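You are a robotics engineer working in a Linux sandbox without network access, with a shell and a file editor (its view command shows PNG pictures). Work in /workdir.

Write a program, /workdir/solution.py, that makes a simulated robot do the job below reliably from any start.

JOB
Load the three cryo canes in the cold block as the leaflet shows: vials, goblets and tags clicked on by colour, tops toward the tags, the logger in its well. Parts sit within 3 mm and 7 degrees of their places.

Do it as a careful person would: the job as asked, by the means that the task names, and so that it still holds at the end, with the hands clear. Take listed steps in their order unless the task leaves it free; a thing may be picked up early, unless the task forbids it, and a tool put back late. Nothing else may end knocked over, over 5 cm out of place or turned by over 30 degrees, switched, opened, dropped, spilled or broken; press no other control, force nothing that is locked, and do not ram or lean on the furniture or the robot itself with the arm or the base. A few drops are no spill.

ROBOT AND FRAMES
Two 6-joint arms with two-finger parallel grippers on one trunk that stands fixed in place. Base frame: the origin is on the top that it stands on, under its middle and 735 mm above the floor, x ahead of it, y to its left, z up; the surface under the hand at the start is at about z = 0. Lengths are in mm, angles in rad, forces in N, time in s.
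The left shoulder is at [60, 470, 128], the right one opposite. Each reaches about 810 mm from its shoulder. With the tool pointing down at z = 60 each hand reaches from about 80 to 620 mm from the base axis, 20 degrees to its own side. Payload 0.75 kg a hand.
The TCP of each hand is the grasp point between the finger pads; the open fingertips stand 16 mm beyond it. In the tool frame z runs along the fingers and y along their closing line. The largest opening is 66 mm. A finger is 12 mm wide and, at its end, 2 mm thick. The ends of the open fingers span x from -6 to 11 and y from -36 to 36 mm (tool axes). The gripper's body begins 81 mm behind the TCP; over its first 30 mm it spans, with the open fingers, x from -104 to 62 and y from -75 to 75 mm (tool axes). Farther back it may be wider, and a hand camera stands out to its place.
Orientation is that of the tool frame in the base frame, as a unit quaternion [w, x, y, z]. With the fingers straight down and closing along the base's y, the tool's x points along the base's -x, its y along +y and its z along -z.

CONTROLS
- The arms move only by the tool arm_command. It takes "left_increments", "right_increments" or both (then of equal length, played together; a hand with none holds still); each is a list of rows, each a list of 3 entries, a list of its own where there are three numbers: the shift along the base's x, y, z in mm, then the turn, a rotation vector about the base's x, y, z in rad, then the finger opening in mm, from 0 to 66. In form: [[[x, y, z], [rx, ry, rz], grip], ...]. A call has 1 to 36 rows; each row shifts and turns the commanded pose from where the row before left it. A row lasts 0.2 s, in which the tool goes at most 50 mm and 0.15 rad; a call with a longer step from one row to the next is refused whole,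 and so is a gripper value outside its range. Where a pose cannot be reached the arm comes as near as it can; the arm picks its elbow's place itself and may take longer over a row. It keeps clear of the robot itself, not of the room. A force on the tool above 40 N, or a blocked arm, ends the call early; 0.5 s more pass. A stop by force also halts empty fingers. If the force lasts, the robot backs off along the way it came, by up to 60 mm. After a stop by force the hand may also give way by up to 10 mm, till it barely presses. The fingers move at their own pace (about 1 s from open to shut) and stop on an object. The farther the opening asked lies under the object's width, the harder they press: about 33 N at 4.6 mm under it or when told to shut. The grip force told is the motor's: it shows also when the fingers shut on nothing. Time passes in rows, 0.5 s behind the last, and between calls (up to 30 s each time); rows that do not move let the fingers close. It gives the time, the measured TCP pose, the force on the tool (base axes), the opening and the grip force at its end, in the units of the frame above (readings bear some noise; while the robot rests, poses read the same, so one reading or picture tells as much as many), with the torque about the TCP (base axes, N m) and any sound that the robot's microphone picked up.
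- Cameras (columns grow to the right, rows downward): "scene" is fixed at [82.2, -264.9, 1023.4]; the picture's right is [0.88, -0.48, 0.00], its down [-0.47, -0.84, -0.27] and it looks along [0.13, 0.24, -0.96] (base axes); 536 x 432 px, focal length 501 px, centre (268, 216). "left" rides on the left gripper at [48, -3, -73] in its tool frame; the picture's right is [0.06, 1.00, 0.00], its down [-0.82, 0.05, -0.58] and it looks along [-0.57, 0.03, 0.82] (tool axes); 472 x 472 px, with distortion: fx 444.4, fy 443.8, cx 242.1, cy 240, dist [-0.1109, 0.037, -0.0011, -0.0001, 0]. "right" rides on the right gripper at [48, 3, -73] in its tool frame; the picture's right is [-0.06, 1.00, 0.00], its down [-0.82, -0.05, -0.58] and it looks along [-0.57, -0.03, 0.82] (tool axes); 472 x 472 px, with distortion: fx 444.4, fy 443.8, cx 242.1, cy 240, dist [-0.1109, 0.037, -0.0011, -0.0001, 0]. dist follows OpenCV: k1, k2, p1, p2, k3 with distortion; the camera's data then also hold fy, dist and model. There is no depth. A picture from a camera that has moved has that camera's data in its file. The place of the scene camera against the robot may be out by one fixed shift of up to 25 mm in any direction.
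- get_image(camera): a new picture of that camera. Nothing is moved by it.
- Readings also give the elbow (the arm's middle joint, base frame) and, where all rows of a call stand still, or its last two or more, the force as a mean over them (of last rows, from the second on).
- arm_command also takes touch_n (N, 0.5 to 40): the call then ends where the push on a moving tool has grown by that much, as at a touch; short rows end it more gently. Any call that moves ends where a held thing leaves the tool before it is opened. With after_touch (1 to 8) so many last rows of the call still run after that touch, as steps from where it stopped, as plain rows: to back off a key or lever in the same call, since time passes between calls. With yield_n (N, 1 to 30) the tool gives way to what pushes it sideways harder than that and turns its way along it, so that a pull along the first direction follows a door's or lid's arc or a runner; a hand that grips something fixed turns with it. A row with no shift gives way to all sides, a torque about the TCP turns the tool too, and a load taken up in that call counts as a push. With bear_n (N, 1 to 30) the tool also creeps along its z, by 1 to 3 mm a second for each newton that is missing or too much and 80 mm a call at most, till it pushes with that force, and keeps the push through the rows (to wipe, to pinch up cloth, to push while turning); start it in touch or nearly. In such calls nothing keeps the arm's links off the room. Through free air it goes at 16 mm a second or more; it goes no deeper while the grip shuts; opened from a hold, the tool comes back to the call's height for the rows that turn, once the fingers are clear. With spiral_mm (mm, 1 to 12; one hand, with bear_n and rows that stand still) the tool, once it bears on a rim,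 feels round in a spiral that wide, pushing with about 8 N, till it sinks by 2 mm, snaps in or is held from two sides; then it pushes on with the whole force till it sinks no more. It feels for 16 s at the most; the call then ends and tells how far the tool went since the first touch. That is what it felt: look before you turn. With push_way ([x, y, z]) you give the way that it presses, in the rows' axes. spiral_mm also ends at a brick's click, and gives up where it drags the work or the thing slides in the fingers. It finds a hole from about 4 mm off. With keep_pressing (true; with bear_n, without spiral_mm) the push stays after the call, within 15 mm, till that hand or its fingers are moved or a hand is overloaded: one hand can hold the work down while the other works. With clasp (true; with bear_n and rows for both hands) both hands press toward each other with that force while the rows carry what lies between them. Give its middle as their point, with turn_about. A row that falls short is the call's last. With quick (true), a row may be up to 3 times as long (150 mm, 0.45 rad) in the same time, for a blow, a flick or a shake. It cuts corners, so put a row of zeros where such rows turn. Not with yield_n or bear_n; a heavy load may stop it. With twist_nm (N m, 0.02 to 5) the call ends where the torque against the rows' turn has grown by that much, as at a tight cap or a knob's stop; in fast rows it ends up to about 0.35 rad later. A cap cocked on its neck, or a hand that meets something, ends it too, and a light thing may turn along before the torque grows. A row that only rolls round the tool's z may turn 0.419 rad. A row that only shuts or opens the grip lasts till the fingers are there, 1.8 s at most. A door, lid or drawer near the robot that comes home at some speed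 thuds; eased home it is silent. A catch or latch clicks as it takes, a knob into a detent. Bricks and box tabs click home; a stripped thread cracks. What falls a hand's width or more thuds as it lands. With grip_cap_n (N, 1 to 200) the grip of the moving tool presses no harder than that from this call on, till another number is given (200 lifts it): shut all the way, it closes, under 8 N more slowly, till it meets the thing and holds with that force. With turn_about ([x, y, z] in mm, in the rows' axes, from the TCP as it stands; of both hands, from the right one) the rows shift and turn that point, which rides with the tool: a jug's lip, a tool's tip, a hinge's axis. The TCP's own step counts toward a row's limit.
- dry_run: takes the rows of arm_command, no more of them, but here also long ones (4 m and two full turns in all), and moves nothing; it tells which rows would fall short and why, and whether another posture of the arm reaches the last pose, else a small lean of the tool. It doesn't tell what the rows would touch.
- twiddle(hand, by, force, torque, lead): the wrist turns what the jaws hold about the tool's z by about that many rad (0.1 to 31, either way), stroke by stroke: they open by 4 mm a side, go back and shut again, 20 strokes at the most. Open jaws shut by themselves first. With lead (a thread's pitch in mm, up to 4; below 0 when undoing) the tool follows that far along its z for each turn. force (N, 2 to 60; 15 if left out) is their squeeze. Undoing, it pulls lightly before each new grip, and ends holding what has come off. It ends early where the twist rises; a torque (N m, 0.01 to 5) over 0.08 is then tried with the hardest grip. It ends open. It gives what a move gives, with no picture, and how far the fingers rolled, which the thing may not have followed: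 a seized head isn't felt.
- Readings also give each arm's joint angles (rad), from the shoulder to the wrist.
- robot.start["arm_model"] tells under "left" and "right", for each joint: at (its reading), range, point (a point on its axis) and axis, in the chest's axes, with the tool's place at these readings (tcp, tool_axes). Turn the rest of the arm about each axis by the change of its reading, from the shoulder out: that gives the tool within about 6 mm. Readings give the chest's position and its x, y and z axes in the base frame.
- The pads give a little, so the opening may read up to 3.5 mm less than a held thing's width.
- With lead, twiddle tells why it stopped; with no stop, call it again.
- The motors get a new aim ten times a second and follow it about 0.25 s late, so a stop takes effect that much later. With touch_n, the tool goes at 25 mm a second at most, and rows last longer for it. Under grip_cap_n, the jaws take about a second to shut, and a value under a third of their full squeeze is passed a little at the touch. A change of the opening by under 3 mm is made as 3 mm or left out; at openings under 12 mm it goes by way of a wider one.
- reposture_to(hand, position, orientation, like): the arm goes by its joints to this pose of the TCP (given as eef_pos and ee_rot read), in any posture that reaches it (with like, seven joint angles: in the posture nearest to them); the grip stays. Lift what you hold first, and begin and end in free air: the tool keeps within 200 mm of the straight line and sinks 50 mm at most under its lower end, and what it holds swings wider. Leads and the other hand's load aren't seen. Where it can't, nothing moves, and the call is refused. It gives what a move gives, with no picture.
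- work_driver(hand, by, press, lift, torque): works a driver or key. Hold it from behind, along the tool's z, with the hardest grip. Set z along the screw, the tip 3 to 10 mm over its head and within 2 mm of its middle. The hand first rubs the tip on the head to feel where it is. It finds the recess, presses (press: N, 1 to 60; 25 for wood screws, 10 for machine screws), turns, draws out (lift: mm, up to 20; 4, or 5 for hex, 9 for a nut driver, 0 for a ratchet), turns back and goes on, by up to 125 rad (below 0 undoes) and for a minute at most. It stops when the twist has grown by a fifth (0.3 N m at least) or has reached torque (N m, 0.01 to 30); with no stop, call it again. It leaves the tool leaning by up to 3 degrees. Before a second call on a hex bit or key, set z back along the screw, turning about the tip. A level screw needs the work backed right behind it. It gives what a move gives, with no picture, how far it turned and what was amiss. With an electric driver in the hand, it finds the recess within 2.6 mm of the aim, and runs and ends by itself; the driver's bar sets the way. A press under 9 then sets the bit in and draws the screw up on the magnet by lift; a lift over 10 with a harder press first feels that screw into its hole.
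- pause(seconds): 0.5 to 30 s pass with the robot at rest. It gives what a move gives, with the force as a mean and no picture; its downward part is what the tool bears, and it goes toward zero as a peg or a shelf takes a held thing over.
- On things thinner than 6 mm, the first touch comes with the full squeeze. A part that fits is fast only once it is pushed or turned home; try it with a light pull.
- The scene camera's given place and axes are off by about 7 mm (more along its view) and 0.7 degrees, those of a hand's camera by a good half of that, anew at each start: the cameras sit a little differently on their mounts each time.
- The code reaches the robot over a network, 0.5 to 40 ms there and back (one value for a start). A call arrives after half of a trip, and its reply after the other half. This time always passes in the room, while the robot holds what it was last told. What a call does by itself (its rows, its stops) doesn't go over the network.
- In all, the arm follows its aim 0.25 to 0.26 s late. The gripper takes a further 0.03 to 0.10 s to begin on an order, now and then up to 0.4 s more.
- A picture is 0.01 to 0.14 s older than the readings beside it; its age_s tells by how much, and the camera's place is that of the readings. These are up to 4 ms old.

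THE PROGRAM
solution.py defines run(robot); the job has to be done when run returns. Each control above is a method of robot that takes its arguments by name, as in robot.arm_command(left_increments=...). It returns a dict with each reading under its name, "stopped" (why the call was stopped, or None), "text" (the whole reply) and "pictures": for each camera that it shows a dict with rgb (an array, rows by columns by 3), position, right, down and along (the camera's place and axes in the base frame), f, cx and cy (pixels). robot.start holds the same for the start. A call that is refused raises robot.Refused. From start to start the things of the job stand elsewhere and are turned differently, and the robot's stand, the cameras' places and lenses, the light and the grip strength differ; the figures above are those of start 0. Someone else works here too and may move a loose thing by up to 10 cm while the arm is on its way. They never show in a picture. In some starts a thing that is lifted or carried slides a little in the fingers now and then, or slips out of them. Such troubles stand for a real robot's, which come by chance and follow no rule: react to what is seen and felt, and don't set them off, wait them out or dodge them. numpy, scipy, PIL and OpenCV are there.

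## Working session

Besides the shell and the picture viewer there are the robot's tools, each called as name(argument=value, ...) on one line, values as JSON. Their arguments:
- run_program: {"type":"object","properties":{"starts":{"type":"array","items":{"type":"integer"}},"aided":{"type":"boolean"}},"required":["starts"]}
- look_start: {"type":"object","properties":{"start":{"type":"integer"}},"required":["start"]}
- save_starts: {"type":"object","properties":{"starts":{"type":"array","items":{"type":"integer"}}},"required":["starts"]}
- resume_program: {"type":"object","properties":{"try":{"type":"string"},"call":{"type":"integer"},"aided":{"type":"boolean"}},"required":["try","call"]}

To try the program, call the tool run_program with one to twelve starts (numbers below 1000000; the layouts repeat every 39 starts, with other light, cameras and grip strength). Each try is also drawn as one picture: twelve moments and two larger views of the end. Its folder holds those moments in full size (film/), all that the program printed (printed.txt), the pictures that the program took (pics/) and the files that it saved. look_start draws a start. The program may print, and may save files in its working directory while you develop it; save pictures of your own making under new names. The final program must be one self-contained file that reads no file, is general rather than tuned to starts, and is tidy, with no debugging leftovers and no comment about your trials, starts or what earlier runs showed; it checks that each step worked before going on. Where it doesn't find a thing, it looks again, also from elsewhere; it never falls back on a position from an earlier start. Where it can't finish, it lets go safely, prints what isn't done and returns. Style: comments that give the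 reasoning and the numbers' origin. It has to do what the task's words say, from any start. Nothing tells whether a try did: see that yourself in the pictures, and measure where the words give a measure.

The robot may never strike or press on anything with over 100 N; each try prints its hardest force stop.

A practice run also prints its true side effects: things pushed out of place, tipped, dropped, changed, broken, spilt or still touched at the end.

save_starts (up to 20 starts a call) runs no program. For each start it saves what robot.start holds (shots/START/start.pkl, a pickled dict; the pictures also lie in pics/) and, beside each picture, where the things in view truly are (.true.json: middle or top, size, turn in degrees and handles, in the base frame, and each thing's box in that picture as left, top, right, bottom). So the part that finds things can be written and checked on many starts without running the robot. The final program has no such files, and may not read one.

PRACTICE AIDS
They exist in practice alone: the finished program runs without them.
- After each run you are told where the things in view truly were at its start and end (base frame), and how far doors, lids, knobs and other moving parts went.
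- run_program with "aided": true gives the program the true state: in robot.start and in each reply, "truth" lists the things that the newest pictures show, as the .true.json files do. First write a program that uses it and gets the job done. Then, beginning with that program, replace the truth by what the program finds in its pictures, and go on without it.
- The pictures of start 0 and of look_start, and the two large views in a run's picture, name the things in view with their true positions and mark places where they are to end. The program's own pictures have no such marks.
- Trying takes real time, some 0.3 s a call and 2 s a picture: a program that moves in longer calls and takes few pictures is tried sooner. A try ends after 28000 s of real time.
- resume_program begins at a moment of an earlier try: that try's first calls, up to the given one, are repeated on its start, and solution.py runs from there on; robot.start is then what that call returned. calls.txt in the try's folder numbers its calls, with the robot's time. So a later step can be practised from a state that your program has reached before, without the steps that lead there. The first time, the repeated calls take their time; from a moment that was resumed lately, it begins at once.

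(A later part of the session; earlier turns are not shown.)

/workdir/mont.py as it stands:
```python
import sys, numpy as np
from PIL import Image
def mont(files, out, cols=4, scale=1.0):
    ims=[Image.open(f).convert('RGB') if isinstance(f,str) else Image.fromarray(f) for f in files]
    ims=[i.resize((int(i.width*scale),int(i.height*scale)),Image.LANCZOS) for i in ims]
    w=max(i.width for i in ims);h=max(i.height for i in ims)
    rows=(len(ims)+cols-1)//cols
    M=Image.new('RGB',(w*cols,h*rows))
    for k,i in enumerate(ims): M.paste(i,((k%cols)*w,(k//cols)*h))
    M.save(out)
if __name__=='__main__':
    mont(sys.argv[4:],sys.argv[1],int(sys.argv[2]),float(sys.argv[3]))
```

View /workdir/v/leaf.png

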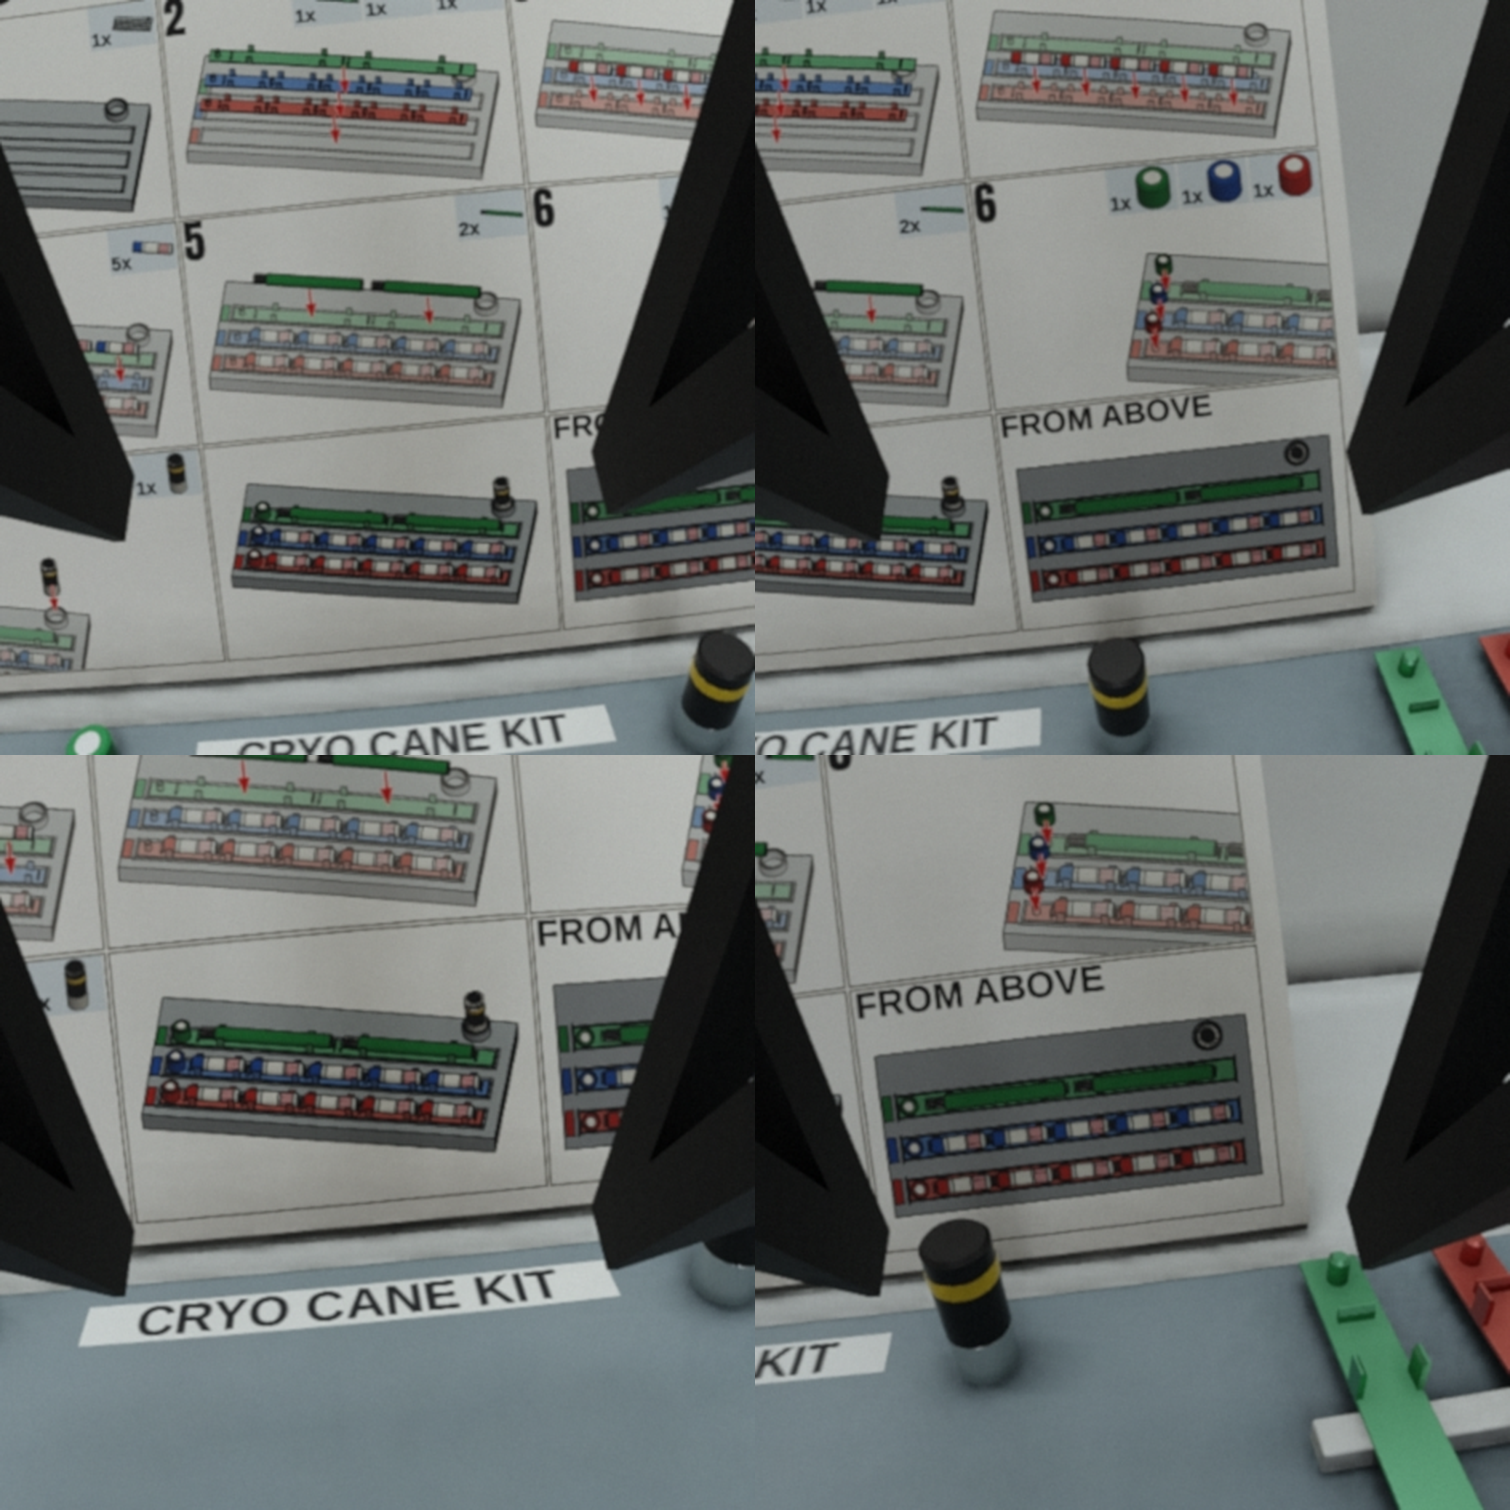

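View /workdir/v/c.png

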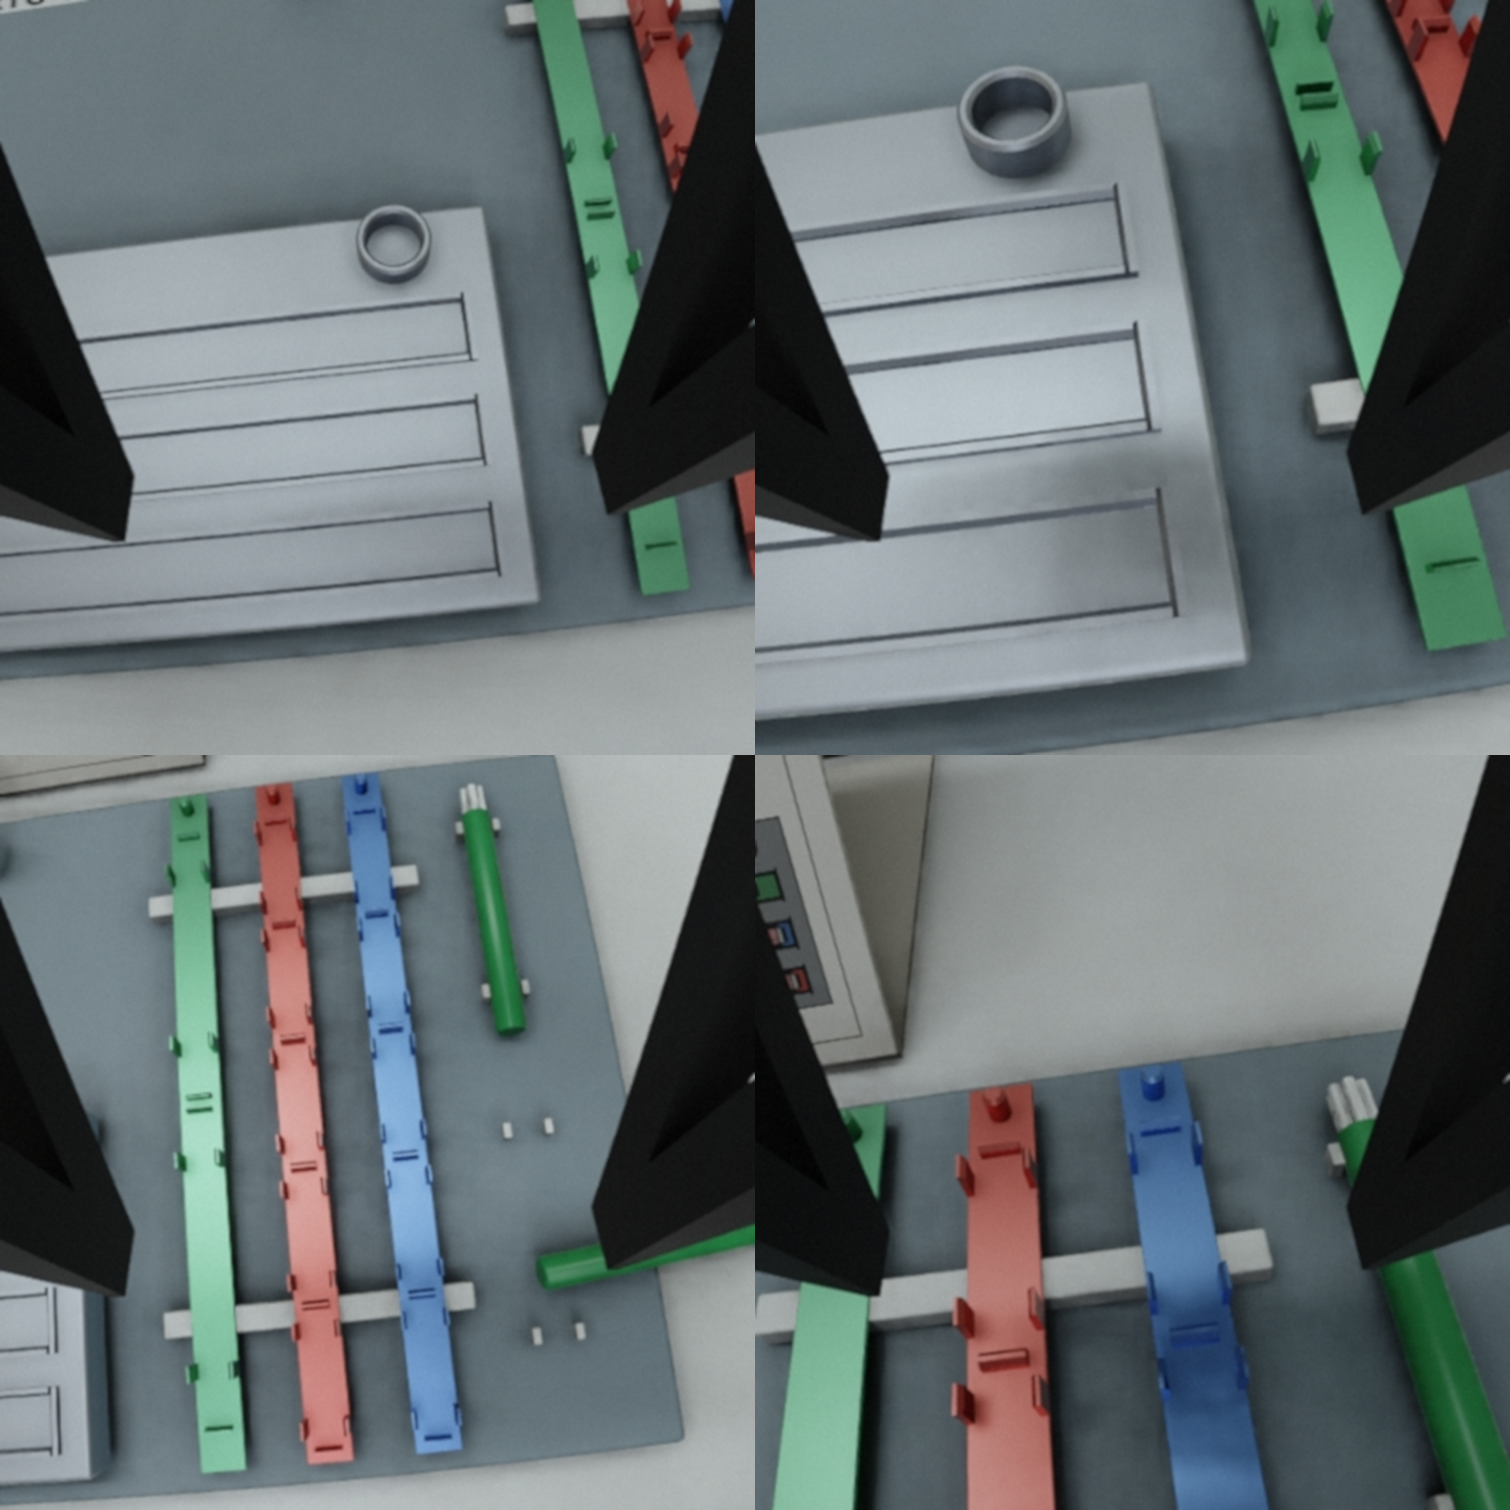

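View /workdir/v/d.png

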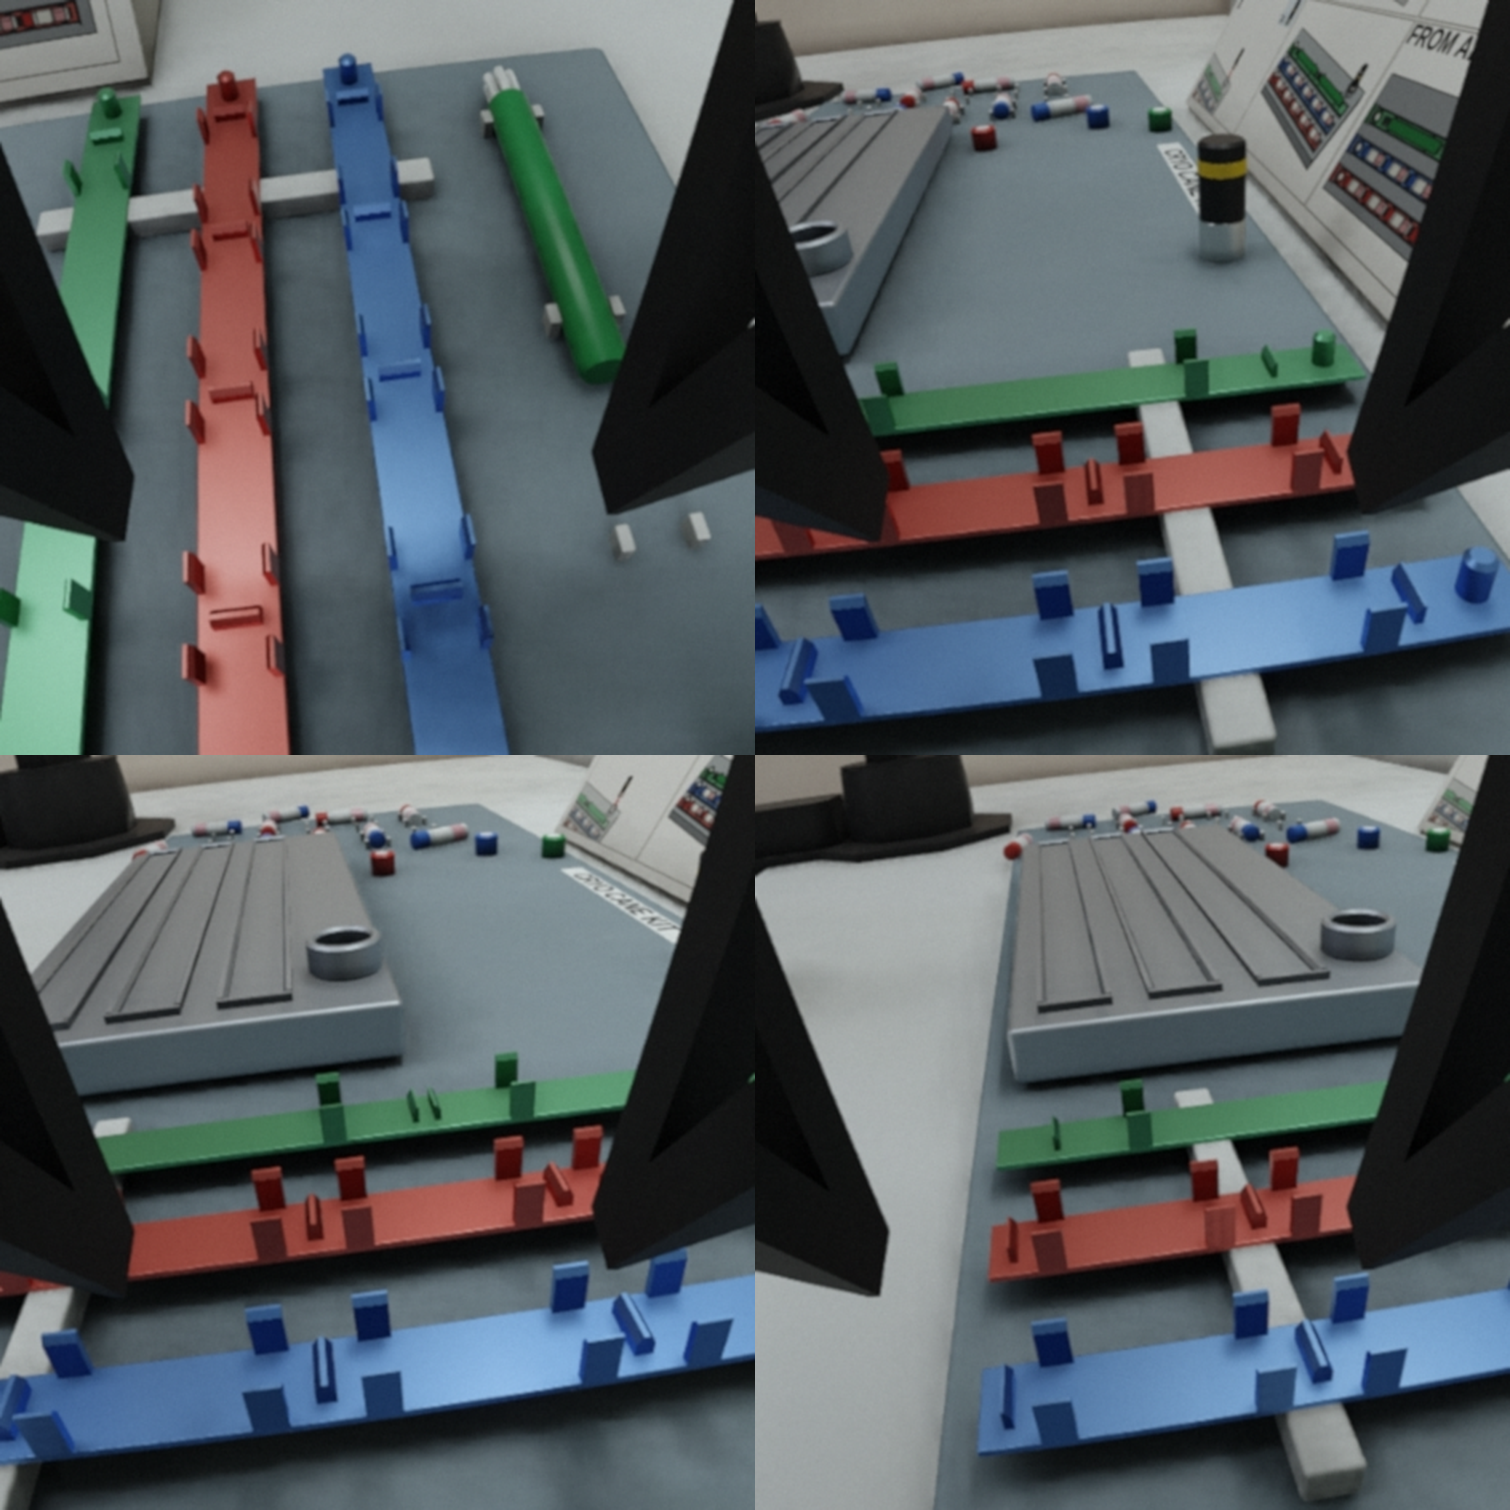

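```bash
cd /workdir; python3 - <<'E'
from mont import mont
from PIL import Image
import numpy as np
f=lambda n:np.array(Image.open(f'runs/005_start1/pics/{n:03d}_left.png').convert('RGB'))[::-1,::-1].copy()
mont([f(n) for n in (37,39,42)]+['runs/005_start1/pics/044_scene.png'],'v/c.png',2,1.5)
E
cat runs/005_start1/calls.txt | head -30; ls runs/005_start1/pics | head -30; ls -la --time-style=full-iso runs/005_start1/pics/*.png | awk '{print $7,$9}'
```

```text
1 1.3 s arm_command
2 2.9 s arm_command
3 2.9 s get_image
4 4.6 s arm_command
5 4.6 s get_image
6 6.1 s arm_command
7 6.1 s get_image
8 7.8 s arm_command
9 7.8 s get_image
10 9.5 s arm_command
11 9.5 s get_image
12 11.9 s arm_command
13 11.9 s get_image
14 13.4 s arm_command
15 13.4 s get_image
16 15.6 s arm_command
17 15.6 s get_image
18 17.7 s arm_command
19 17.7 s get_image
20 19.3 s arm_command
21 19.3 s get_image
22 23.0 s arm_command
23 23.0 s get_image
24 24.6 s arm_command
25 24.6 s get_image
26 26.1 s arm_command
27 26.1 s get_image
28 27.6 s arm_command
29 27.6 s get_image
30 31.4 s arm_command
000_left.json
000_left.png
000_right.json
000_right.png
000_scene.json
000_scene.png
003_right.json
003_right.png
005_right.json
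005_right.png
008_right.json
008_right.png
010_right.json
010_right.png
012_right.json
012_right.png
015_right.json
015_right.png
017_right.json
017_right.png
019_right.json
019_right.png
022_right.json
022_right.png
024_right.json
024_right.png
027_right.json
027_right.png
029_right.json
029_right.png
00:00:00.000000000 runs/005_start1/pics/000_left.png
00:00:00.000000000 runs/005_start1/pics/000_right.png
00:00:00.000000000 runs/005_start1/pics/000_scene.png
00:00:00.000000000 runs/005_start1/pics/003_right.png
00:00:00.000000000 runs/005_start1/pics/005_right.png
00:00:00.000000000 runs/005_start1/pics/008_right.png
00:00:00.000000000 runs/005_start1/pics/010_right.png
00:00:00.000000000 runs/005_start1/pics/012_right.png
00:00:00.000000000 runs/005_start1/pics/015_right.png
00:00:00.000000000 runs/005_start1/pics/017_right.png
00:00:00.000000000 runs/005_start1/pics/019_right.png
00:00:00.000000000 runs/005_start1/pics/022_right.png
00:00:00.000000000 runs/005_start1/pics/024_right.png
00:00:00.000000000 runs/005_start1/pics/027_right.png
00:00:00.000000000 runs/005_start1/pics/029_right.png
00:00:00.000000000 runs/005_start1/pics/031_right.png
00:00:00.000000000 runs/005_start1/pics/033_right.png
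00:00:00.000000000 runs/005_start1/pics/037_left.png
00:00:00.000000000 runs/005_start1/pics/039_left.png
00:00:00.000000000 runs/005_start1/pics/042_left.png
00:00:00.000000000 runs/005_start1/pics/044_scene.png
```

View /workdir/v/c.png

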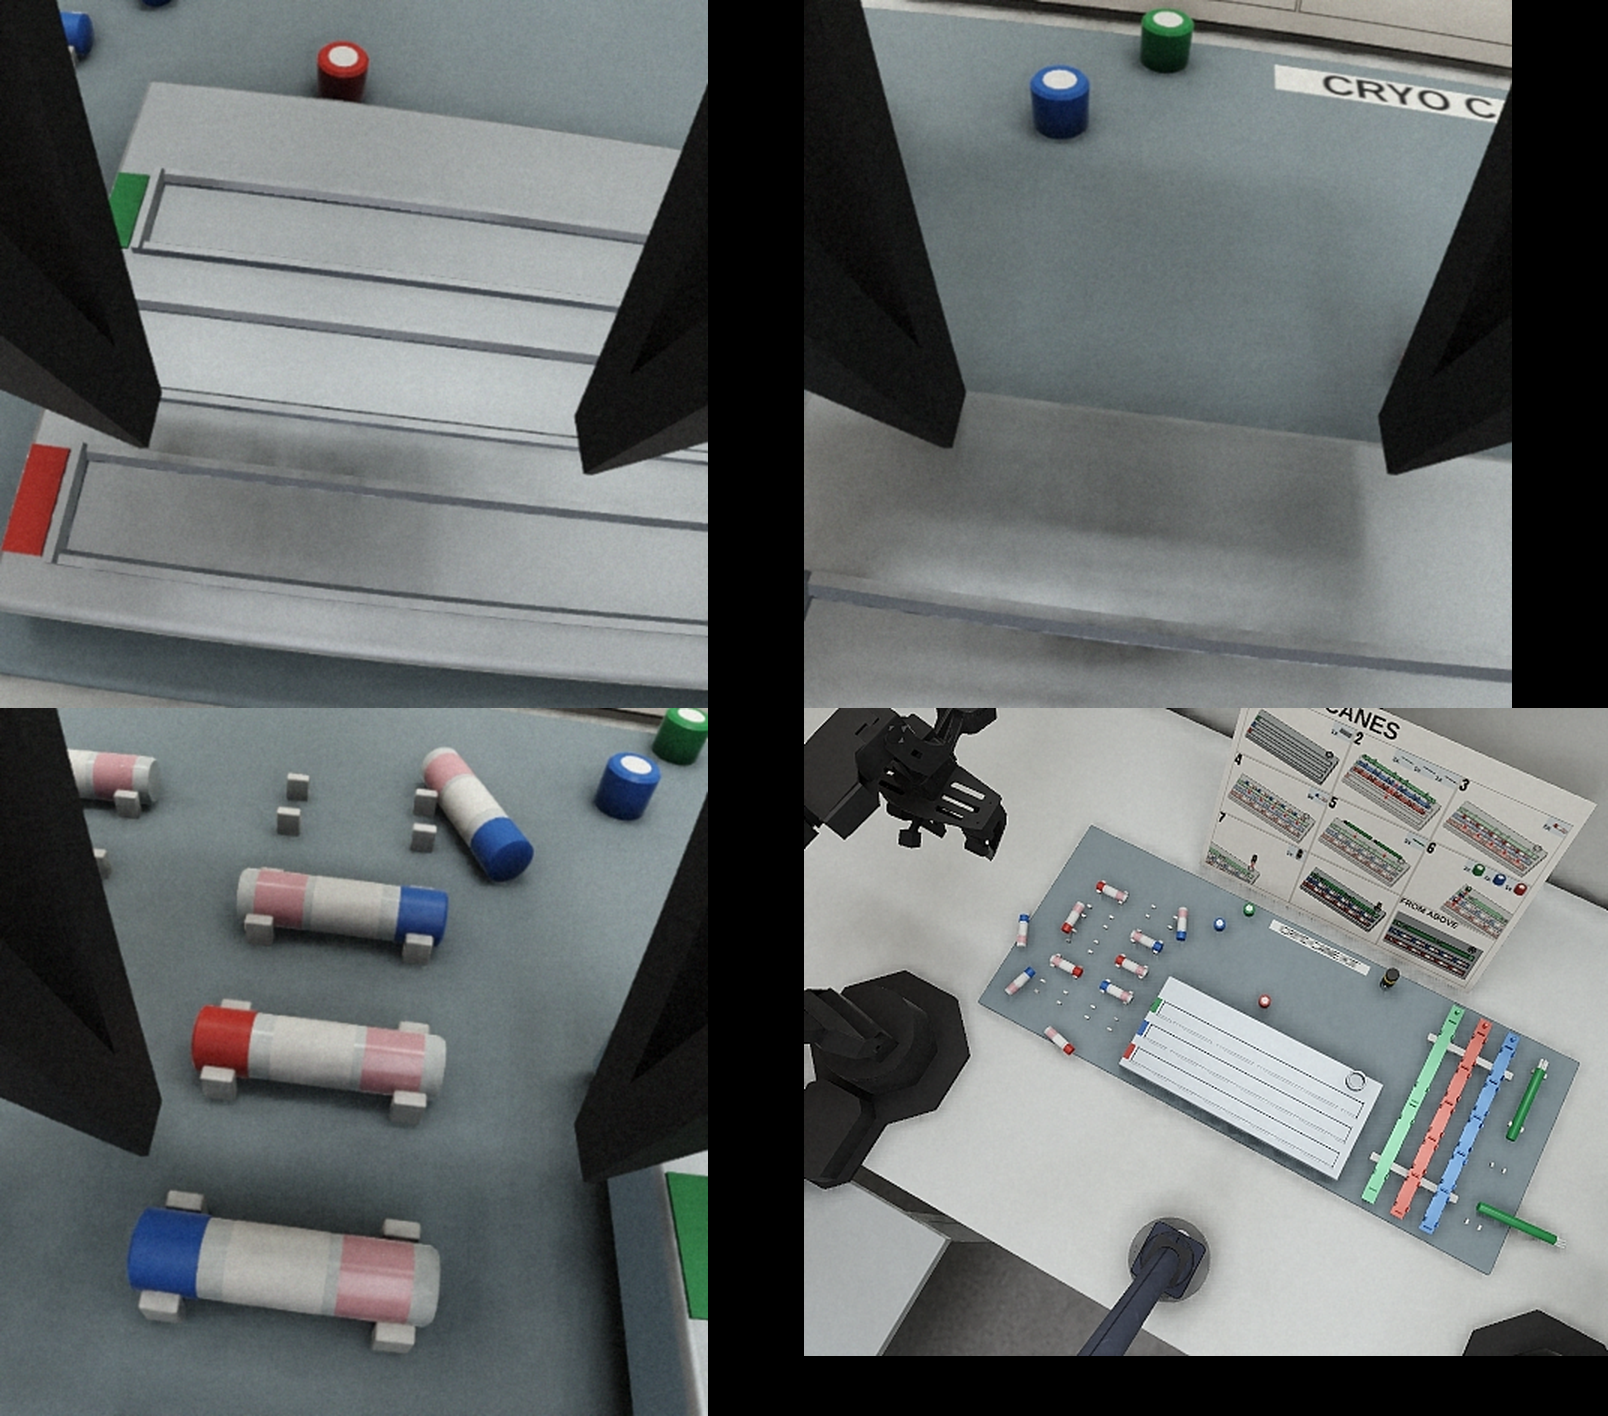

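View /workdir/runs/005_start1/film.png

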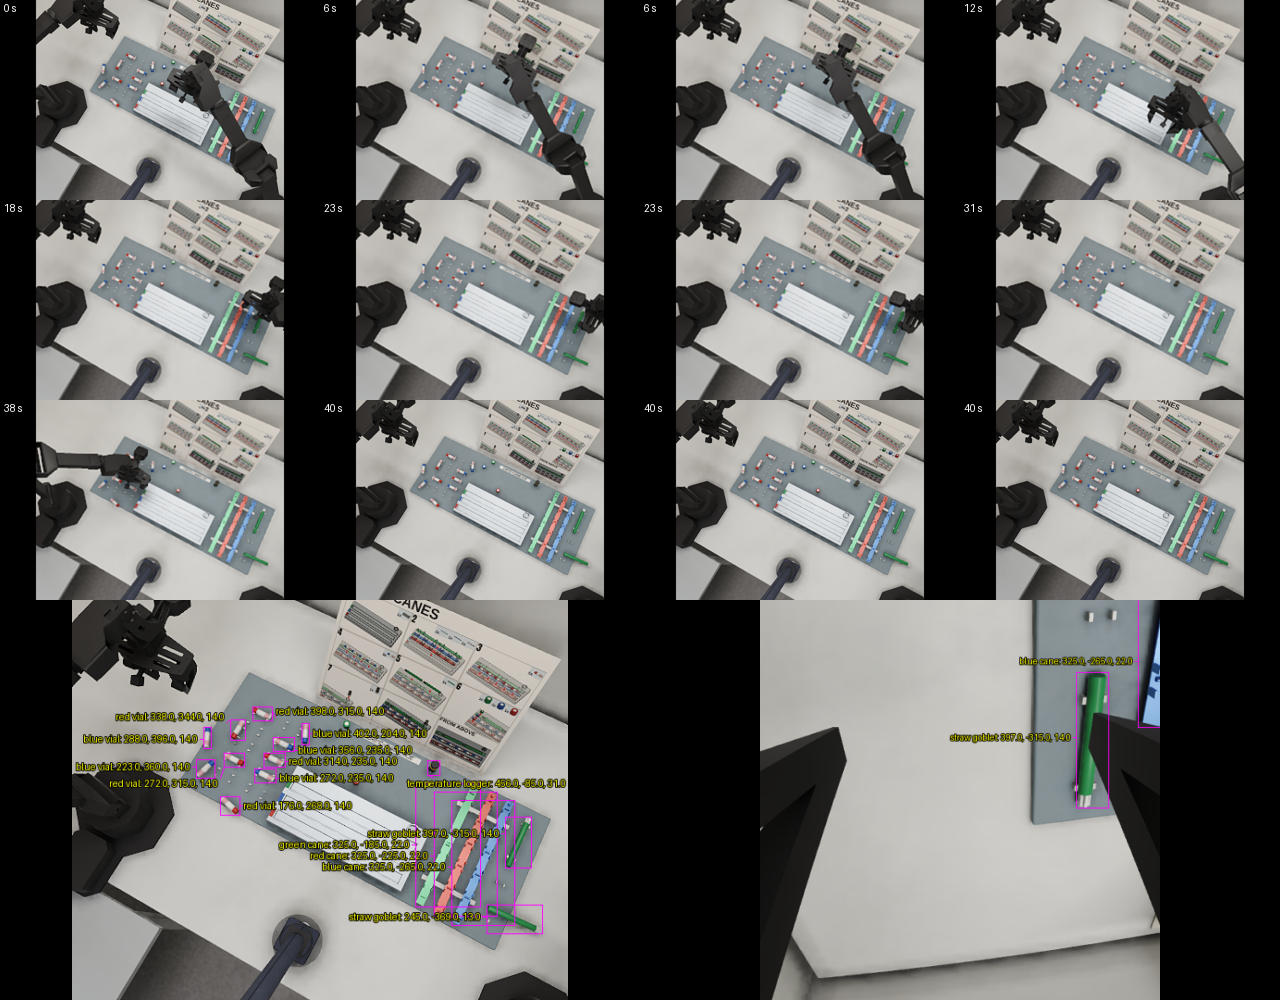

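```bash
cd /workdir; cat > util.py <<'E'
import json, pickle, numpy as np, cv2
from PIL import Image
from scipy.spatial.transform import Rotation as Rot
from mont import mont
np.set_printoptions(precision=2,suppress=True,linewidth=170)
def loadpic(path):
    d=json.load(open(path.replace('.png','.json')))
    d={k:(np.array(v,float) if isinstance(v,list) else v) for k,v in d.items()}
    d['rgb']=np.array(Image.open(path).convert('RGB'))
    return d
def camT(p):
    T=np.eye(4);R=np.stack([p['right'],p['down'],p['along']],1)
    u,_,vt=np.linalg.svd(R);T[:3,:3]=u@vt;T[:3,3]=p['position'];return T
def proj(p,T,X):
    c=(np.asarray(X,float)-T[:3,3])@T[:3,:3]
    x=c[...,0]/c[...,2];y=c[...,1]/c[...,2]
    if 'dist' in p:
        k1,k2,p1,p2,k3=p['dist'];r2=x*x+y*y;g=1+k1*r2+k2*r2*r2
        x,y=x*g+2*p1*x*y+p2*(r2+2*x*x),y*g+p1*(r2+2*y*y)+2*p2*x*y
    return np.stack([p['f']*x+p['cx'],p.get('fy',p['f'])*y+p['cy']],-1)
def rect(p,T,z,x0,x1,y0,y1,s):
    xs=np.arange(x1,x0,-1/s);ys=np.arange(y1,y0,-1/s)
    X=np.stack(np.broadcast_arrays(xs[:,None],ys[None,:],z),-1)
    uv=proj(p,T,X).astype(np.float32)
    return cv2.remap(p['rgb'],uv[...,0],uv[...,1],cv2.INTER_CUBIC)
def grid(im,x1,y1,s,step):
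    im=im.copy()
    for x in range(int(x1)//step*step,int(x1-im.shape[0]/s),-step):
        v=int(round((x1-x)*s));cv2.line(im,(0,v),(12,v),(255,255,0),1);cv2.putText(im,str(x),(13,v+4),0,.4,(255,255,0),1)
    for y in range(int(y1)//step*step,int(y1-im.shape[1]/s),-step):
        u=int(round((y1-y)*s));cv2.line(im,(u,0),(u,12),(255,255,0),1);cv2.putText(im,str(y),(u-12,24),0,.4,(255,255,0),1)
    return im
E
python3 - <<'E'
from util import *
p=loadpic('runs/005_start1/pics/044_scene.png');T=camT(p)
im=grid(rect(p,T,20,130,560,-440,460,1.7),560,460,1.7,50)
T0=json.load(open('shots/1/pics/000_scene.true.json'))['things']
for t in T0:
    c=np.array(t['centre']); cv2.circle(im,(int((460-c[1])*1.7),int((560-c[0])*1.7)),3,(255,0,255),-1)
Image.fromarray(im).save('v/c.png')
E
```

```text
(no output)
```

View /workdir/v/c.png

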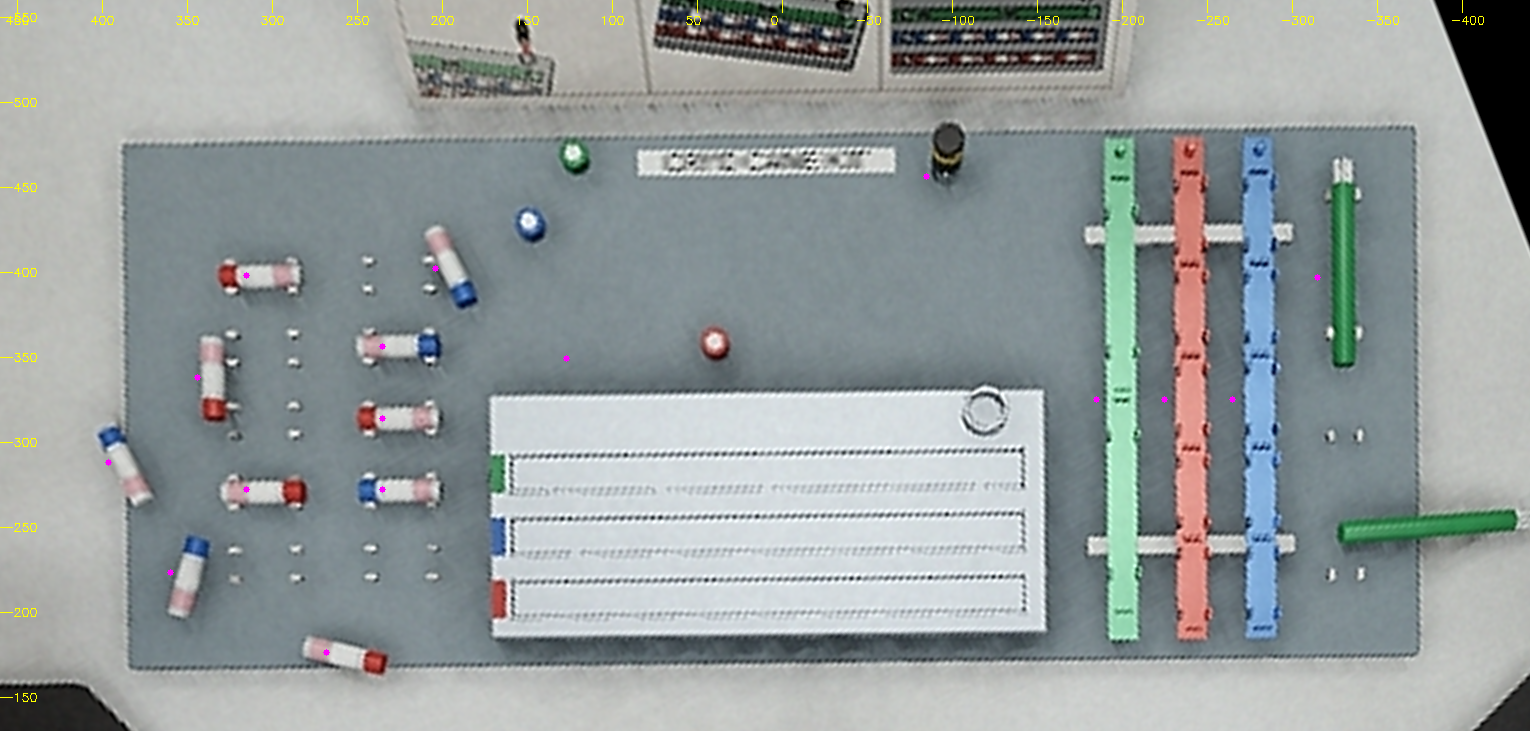

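```bash
cd /workdir; mkdir -p dev; cat > dev/base.py <<'E'
import numpy as np, pickle, time
from scipy.spatial.transform import Rotation as Rot
np.set_printoptions(precision=2,suppress=True,linewidth=170)
SIDE={'left':-1.,'right':1.}
UP,OFF,FORE,HAND=300.,59.55,300.,199.7
def rz(a): c,s=np.cos(a),np.sin(a); return np.array([[c,-s,0],[s,c,0],[0,0,1.]])
def ry(a): c,s=np.cos(a),np.sin(a); return np.array([[c,0,s],[0,1.,0],[-s,0,c]])
def rx(a): c,s=np.cos(a),np.sin(a); return np.array([[1.,0,0],[0,c,-s],[0,s,c]])
def mk(R,p): T=np.eye(4);T[:3,:3]=R;T[:3,3]=p;return T
def q2R(q): return Rot.from_quat([q[1],q[2],q[3],q[0]]).as_matrix()
def fk(h,q):
    s=SIDE[h]; p=np.array([60,-470*s,128.])
    R=rz(s*q[0])@ry(q[1]); p=p+R@[OFF,0,UP]
    R=R@ry(q[2]); p=p+R@[0,0,FORE]
    R=R@rz(s*q[3])@ry(q[4])@rz(s*q[5])
    return mk(R,p+R@[0,0,HAND])
def ik(h,T):
    s=SIDE[h]; w=T[:3,3]-HAND*T[:3,2]-[60,-470*s,128.]
    az=np.arctan2(w[1],w[0]); r=np.hypot(w[0],w[1]); d=np.hypot(r,w[2]); U=np.hypot(UP,OFF); a0=np.arctan2(OFF,UP)
    c=(d*d-U*U-FORE**2)/(2*U*FORE)
    if abs(c)>1: return None
    b=np.arccos(c)
    q2=np.arctan2(r,w[2])-np.arctan2(FORE*np.sin(b),U+FORE*np.cos(b))-a0; q3=b+a0
    M=(rz(az)@ry(q2+q3)).T@T[:3,:3]
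    return np.array([s*az,q2,q3,s*np.arctan2(M[1,2],M[0,2]),np.arccos(np.clip(M[2,2],-1,1)),s*np.arctan2(M[2,1],-M[2,0])])
def pose(p,yaw=0,pitch=0,roll=0):
    return mk(rz(np.radians(yaw))@ry(np.pi-np.radians(pitch))@rx(np.radians(roll)),p)
def readT(r,h): return mk(q2R(r[h+'_ee_rot']),r[h+'_eef_pos'])
def readq(r,h): return np.delete(np.array(r[h+'_joint angles']),2)
class Rig:
    def __init__(s,robot):
        s.r=robot; s.last=robot.start; s.log=[]
        s.cmd={h:readT(robot.start,h) for h in SIDE}; s.g={h:66 for h in SIDE}
        s.log.append(dict(kind='start',r=robot.start))
    def go(s,h,T,g=None,v=35,hold=2,**kw):
        if g is not None: s.g[h]=g
        q=ik(h,T); assert q is not None and abs(q[5])<3.05 and q[4]<2.19,(h,T,q)
        C=s.cmd[h]; d=T[:3,3]-C[:3,3]; rv=Rot.from_matrix(T[:3,:3]@C[:3,:3].T).as_rotvec()
        q0=ik(h,C)
        if q0 is not None and (np.linalg.norm(d)>60 or np.linalg.norm(rv)>.5):
            n=int(np.ceil(max(np.linalg.norm(d)/v,np.abs(q-q0).sum()/.14)))
            P=[fk(h,q0+(q-q0)*k/n) for k in range(n+1)]
            for k in range(n+1): P[k][2,3]=max(P[k][2,3],C[2,3]+d[2]*k/n)
            P[0]=C;P[-1]=T
            rows=[[list(b[:3,3]-a[:3,3]),list(Rot.from_matrix(b[:3,:3]@a[:3,:3].T).as_rotvec()),s.g[h]] for a,b in zip(P,P[1:])]
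            if max(np.linalg.norm(r[0]) for r in rows)>49: return s.go(h,T,g,v*.7,hold,**kw)
        else:
            n=int(max(1,np.ceil(np.linalg.norm(d)/v),np.ceil(np.linalg.norm(rv)/.12)))
            rows=[[list(d/n),list(rv/n),s.g[h]]]*n
        rows=rows+[[[0,0,0],[0,0,0],s.g[h]]]*hold
        while rows:
            r=s.r.arm_command(**{h+'_increments':rows[:36]},**kw); rows=rows[36:]
        s.cmd[h]=T.copy(); s.last=r
        s.log.append(dict(kind='move',h=h,cmd=T.copy(),r=r,kw=kw))
        extra=[l for l in r['text'].split('\n') if not l.startswith(('left_','right_','clock','chest','left j','right j'))]
        print(len(s.log)-1,h,T[:3,3],'err',np.array(r[h+'_eef_pos'])-T[:3,3],'dq',1000*(readq(r,h)-q),'F',r.get(h+'_mean force',r[h+'_contact_force']),'g',r[h+'_opening'],r['stopped'] or '',extra or '')
        return r
    def pic(s,h):
        r=s.r.get_image(camera=h); s.log.append(dict(kind='pic',h=h,r=s.last,pic=r['pictures'][h],truth=r.get('truth'),cmd=s.cmd.get(h)))
        return r['pictures'][h]
    def save(s): pickle.dump(s.log,open('log.pkl','wb'))
E
cat > dev/e1.py <<'E'
def run(robot):
    R=Rig(robot)
    try:
        def v(h,p,*a,g=None): R.go(h,pose(p,*a),g); R.pic(h)
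        R.go('left',pose([300,420,250]))
        R.go('right',pose([300,-380,250])); R.pic('scene')
        h='right'
        v(h,[300,-150,250],0,-30); v(h,[260,-50,220],90,-20); v(h,[260,-150,150],90,0)
        v(h,[260,-225,150],0,-20); v(h,[380,-225,100],0,-20); v(h,[300,-225,90],0,-20); v(h,[210,-225,90],0,-20)
        v(h,[210,-225,60],90,10); v(h,[270,-225,60],90,10); v(h,[330,-225,60],90,10); v(h,[390,-225,60],90,10); v(h,[440,-225,60],90,10)
        v(h,[420,-225,60],0,0); v(h,[330,-185,60],0,0);v(h,[330,-225,60],0,0); v(h,[400,-315,50],0,0); v(h,[420,-315,50],90,0)
        v(h,[400,-225,130],0,0)
        v(h,[244,-130,100],90,0); v(h,[300,-115,75],90,0); v(h,[300,-105,75],0,0); v(h,[220,-110,70],0,0);v(h,[244,-100,80],180,0);v(h,[244,-100,80],90,0)
        for g in (40,20,13,0,66): v(h,[244,-100,80],90,0,g=g)
        v(h,[244,-40,80],90,0);v(h,[244,30,80],90,0);v(h,[244,100,80],90,15)
        R.go(h,pose([244,-100,200],90,0))
        v(h,[400,-200,200],70,30); v(h,[450,-260,200],80,30)
        R.go(h,pose([300,-380,250]))
        h='left'
        v(h,[300,250,250],0,-30); v(h,[260,150,220],-90,-20); v(h,[260,200,150],-90,0)
        v(h,[244,150,80],-90,0); v(h,[244,140,80],0,0); v(h,[244,140,80],80,0); v(h,[244,140,150],80,-10)
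        v(h,[320,235,60],0,0); v(h,[314,235,50],-90,0); v(h,[314,235,36],-90,0);v(h,[314,235,50],80,0); v(h,[380,280,100],0,-20);v(h,[230,280,100],0,-20)
        v(h,[400,150,60],0,0)
        R.go(h,pose([380,200,200],-70,0))
        v(h,[430,280,200],-70,30)
        R.go(h,pose([244,100,200],-90,0))
        # small steps
        p=np.array([244,100,80.]); v(h,p,-90,0)
        for ax in range(3):
            for d in (2,2,2,2,-2,-2,-2,-2,-2,-2,-2,-2,2,2,2,2):
                p[ax]+=d; R.go(h,pose(p,-90,0))
                if d: R.pic(h)
    finally: R.save()
E
cat dev/base.py dev/e1.py > solution.py; python3 - <<'E'
import sys; sys.path.insert(0,'dev')
from base import *
for s in range(6):
    d=pickle.load(open(f'shots/{s}/start.pkl','rb'))
    for h in SIDE:
        m=d['arm_model'][h]; q=np.delete(m['at'],2); T=fk(h,q)
        print(T[:3,3]-m['tcp']-[0,0,128],np.abs(T[:3,:3].T-m['tool_axes']).max().round(4),(ik(h,readT(d,h))-readq(d,h))*1000)
E
```

```text
[-0.09 -0.01  0.01] 0.0008 [ 0.75 -0.57 -0.93 -1.56  1.53 -0.22]
[-0.08 -0.04  0.02] 0.0008 [-0.93 -0.14  0.31 -0.49 -0.39 -0.06]
[-0.12 -0.03 -0.01] 0.0009 [ 0.93 -0.25 -0.79 -1.12  0.72  2.44]
[-0.07 -0.01 -0.  ] 0.0008 [-0.11 -6.24 12.28 -2.   -7.45  0.89]
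[-0.09  0.04  0.  ] 0.0008 [ 1.08 -0.05  0.58  0.27 -2.32  0.1 ]
[-0.07 -0.07  0.08] 0.0009 [ 0.4   0.43 -0.27 -1.94 -0.44  1.42]
[-0.12  0.04  0.04] 0.0009 [ 0.83 -2.06  1.06 -1.03 -3.29  0.07]
[-0.13  0.01  0.  ] 0.0009 [-0.61 -1.45  0.41 -3.02  0.3  -0.93]
[-0.06  0.01 -0.01] 0.0008 [ 0.13  1.52 -0.58 -0.07 -1.33  0.41]
[-0.08  0.04  0.03] 0.0008 [-1.13 -0.2   0.27  0.11 -0.18 -1.23]
[-0.08  0.02  0.04] 0.0009 [ 0.62 -2.27  2.06  0.29 -3.02  1.36]Traceback (most recent call last):
  File "<stdin>", line 7, in <module>
TypeError: unsupported operand type(s) for -: 'NoneType' and 'float'
```

run_program(starts=[1])

```text
start 1: the program crashed; ended at 15 s after 5 calls; force stops 0; side effects: none; picture: runs/006_start1/film.png
truly, at the start (base frame, mm): red cane middle [325.0, -225.0, 22.0], turned 180.0 degrees; blue cane middle [325.0, -265.0, 22.0], turned 180.0 degrees; green cane middle [325.0, -185.0, 22.0], turned 180.0 degrees; temperature logger middle [456.0, -85.0, 31.0], turned -12.0 degrees; red vial middle [176.0, 268.0, 14.0], turned 76.0 degrees; red vial middle [272.0, 315.0, 14.0], turned 90.0 degrees; red vial middle [314.0, 235.0, 14.0], turned -90.0 degrees; red vial middle [338.0, 344.0, 14.0], turned 2.0 degrees; red vial middle [398.0, 315.0, 14.0], turned -90.0 degrees; blue vial middle [223.0, 360.0, 14.0], turned 165.0 degrees; blue vial middle [272.0, 235.0, 14.0], turned -90.0 degrees; blue vial middle [288.0, 396.0, 14.0], turned -153.0 degrees; blue vial middle [356.0, 235.0, 14.0], turned 90.0 degrees; blue vial middle [402.0, 204.0, 14.0], turned 25.0 degrees; straw goblet middle [397.0, -315.0, 14.0], turned 180.0 degrees; red tag middle [349.0, 127.0, 15.0], turned 42.0 degrees
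truly, at the end (base frame, mm): red cane middle [325.0, -225.0, 22.0], turned 180.0 degrees; blue cane middle [325.0, -265.0, 22.0], turned 180.0 degrees; green cane middle [325.0, -185.0, 22.0], turned 180.0 degrees; temperature logger middle [456.0, -85.0, 31.0], turned -12.0 degrees; red vial middle [176.0, 268.0, 14.0], turned 76.0 degrees; red vial middle [272.0, 315.0, 14.0], turned 90.0 degrees; red vial middle [314.0, 235.0, 14.0], turned -90.0 degrees; red vial middle [338.0, 344.0, 14.0], turned 2.0 degrees; red vial middle [398.0, 315.0, 14.0], turned -90.0 degrees; blue vial middle [223.0, 360.0, 14.0], turned 165.0 degrees; blue vial middle [272.0, 235.0, 14.0], turned -90.0 degrees; blue vial middle [288.0, 396.0, 14.0], turned -153.0 degrees; blue vial middle [356.0, 235.0, 14.0], turned 90.0 degrees; blue vial middle [402.0, 204.0, 14.0], turned 25.0 degrees; straw goblet middle [245.0, -369.0, 13.0], turned 95.0 degrees; straw goblet middle [397.0, -315.0, 14.0], turned 180.0 degrees
1 left [300. 420. 250.] err [ 0.8 -0.9  0.7] dq [-1.4   8.88 -9.71  5.    9.23 -4.4 ] F [6.13, -1.59, 3.64] g 65.9  
2 right [ 300. -380.  250.] err [ 0.  -1.4  6.4] dq [-12.77   4.29 -25.05  12.    28.17 -16.77] F [6.14, 2.63, 4.3] g 65.9  
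4 right [ 300. -150.  250.] err [-0.9 -2.4  4.5] dq [ -6.32 -16.53   9.71   7.31  -3.33   8.44] F [-8.97, -7.72, -5.89] g 65.9  
Traceback (most recent call last):
  File "solution.py", line 69, in run
    v(h,[300,-150,250],0,-30); v(h,[260,-50,220],90,-20); v(h,[260,-150,150],90,0)
                               ~^^^^^^^^^^^^^^^^^^^^^^^^
  File "solution.py", line 65, in v
    def v(h,p,*a,g=None): R.go(h,pose(p,*a),g); R.pic(h)
                          ~~~~^^^^^^^^^^^^^^^^
  File "solution.py", line 37, in go
    q=ik(h,T); assert q is not None and abs(q[5])<3.05 and q[4]<2.19,(h,T,q)
                      ^^^^^^^^^^^^^^^^^^^^^^^^^^^^^^^^^^^^^^^^^^^^^^
AssertionError: ('right', array([[ -0.  ,  -1.  ,  -0.  , 260.  ],
       [ -0.94,   0.  ,  -0.34, -50.  ],
       [  0.34,   0.  ,  -0.94, 220.  ],
       [  0.  ,   0.  ,   0.  ,   1.  ]]), array([ 1.18,  0.72,  0.53, -0.16,  2.21, -0.46]))
```

```bash
cd /workdir; cat > dev/stub.py <<'E'
import sys,pickle,numpy as np,io,contextlib
sys.path.insert(0,'/workdir')
import solution as S
from scipy.spatial.transform import Rotation as Rot
class F:
    Refused=RuntimeError
    def __init__(s): s.start=pickle.load(open(f'/workdir/shots/{sys.argv[1]}/start.pkl','rb'))
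    def arm_command(s,**k):
        for h in('left','right'):
            for r in k.get(h+'_increments',[]):
                assert np.linalg.norm(r[0])<=50 and np.linalg.norm(r[1])<=.15,r
        return s.start
    def get_image(s,camera): return s.start
S.Rig.save=lambda s:None
with contextlib.redirect_stdout(io.StringIO()): S.run(F())
print('ok')
E
sed -i 's/v(h,\[260,-50,220\],90,-20)/v(h,[260,-80,200],90,-15)/; s/v(h,\[260,150,220\],-90,-20)/v(h,[260,150,200],-90,-15)/' dev/e1.py; cat dev/base.py dev/e1.py > solution.py; python3 dev/stub.py 1 2>&1 | tail -12
```

```text
ok
```

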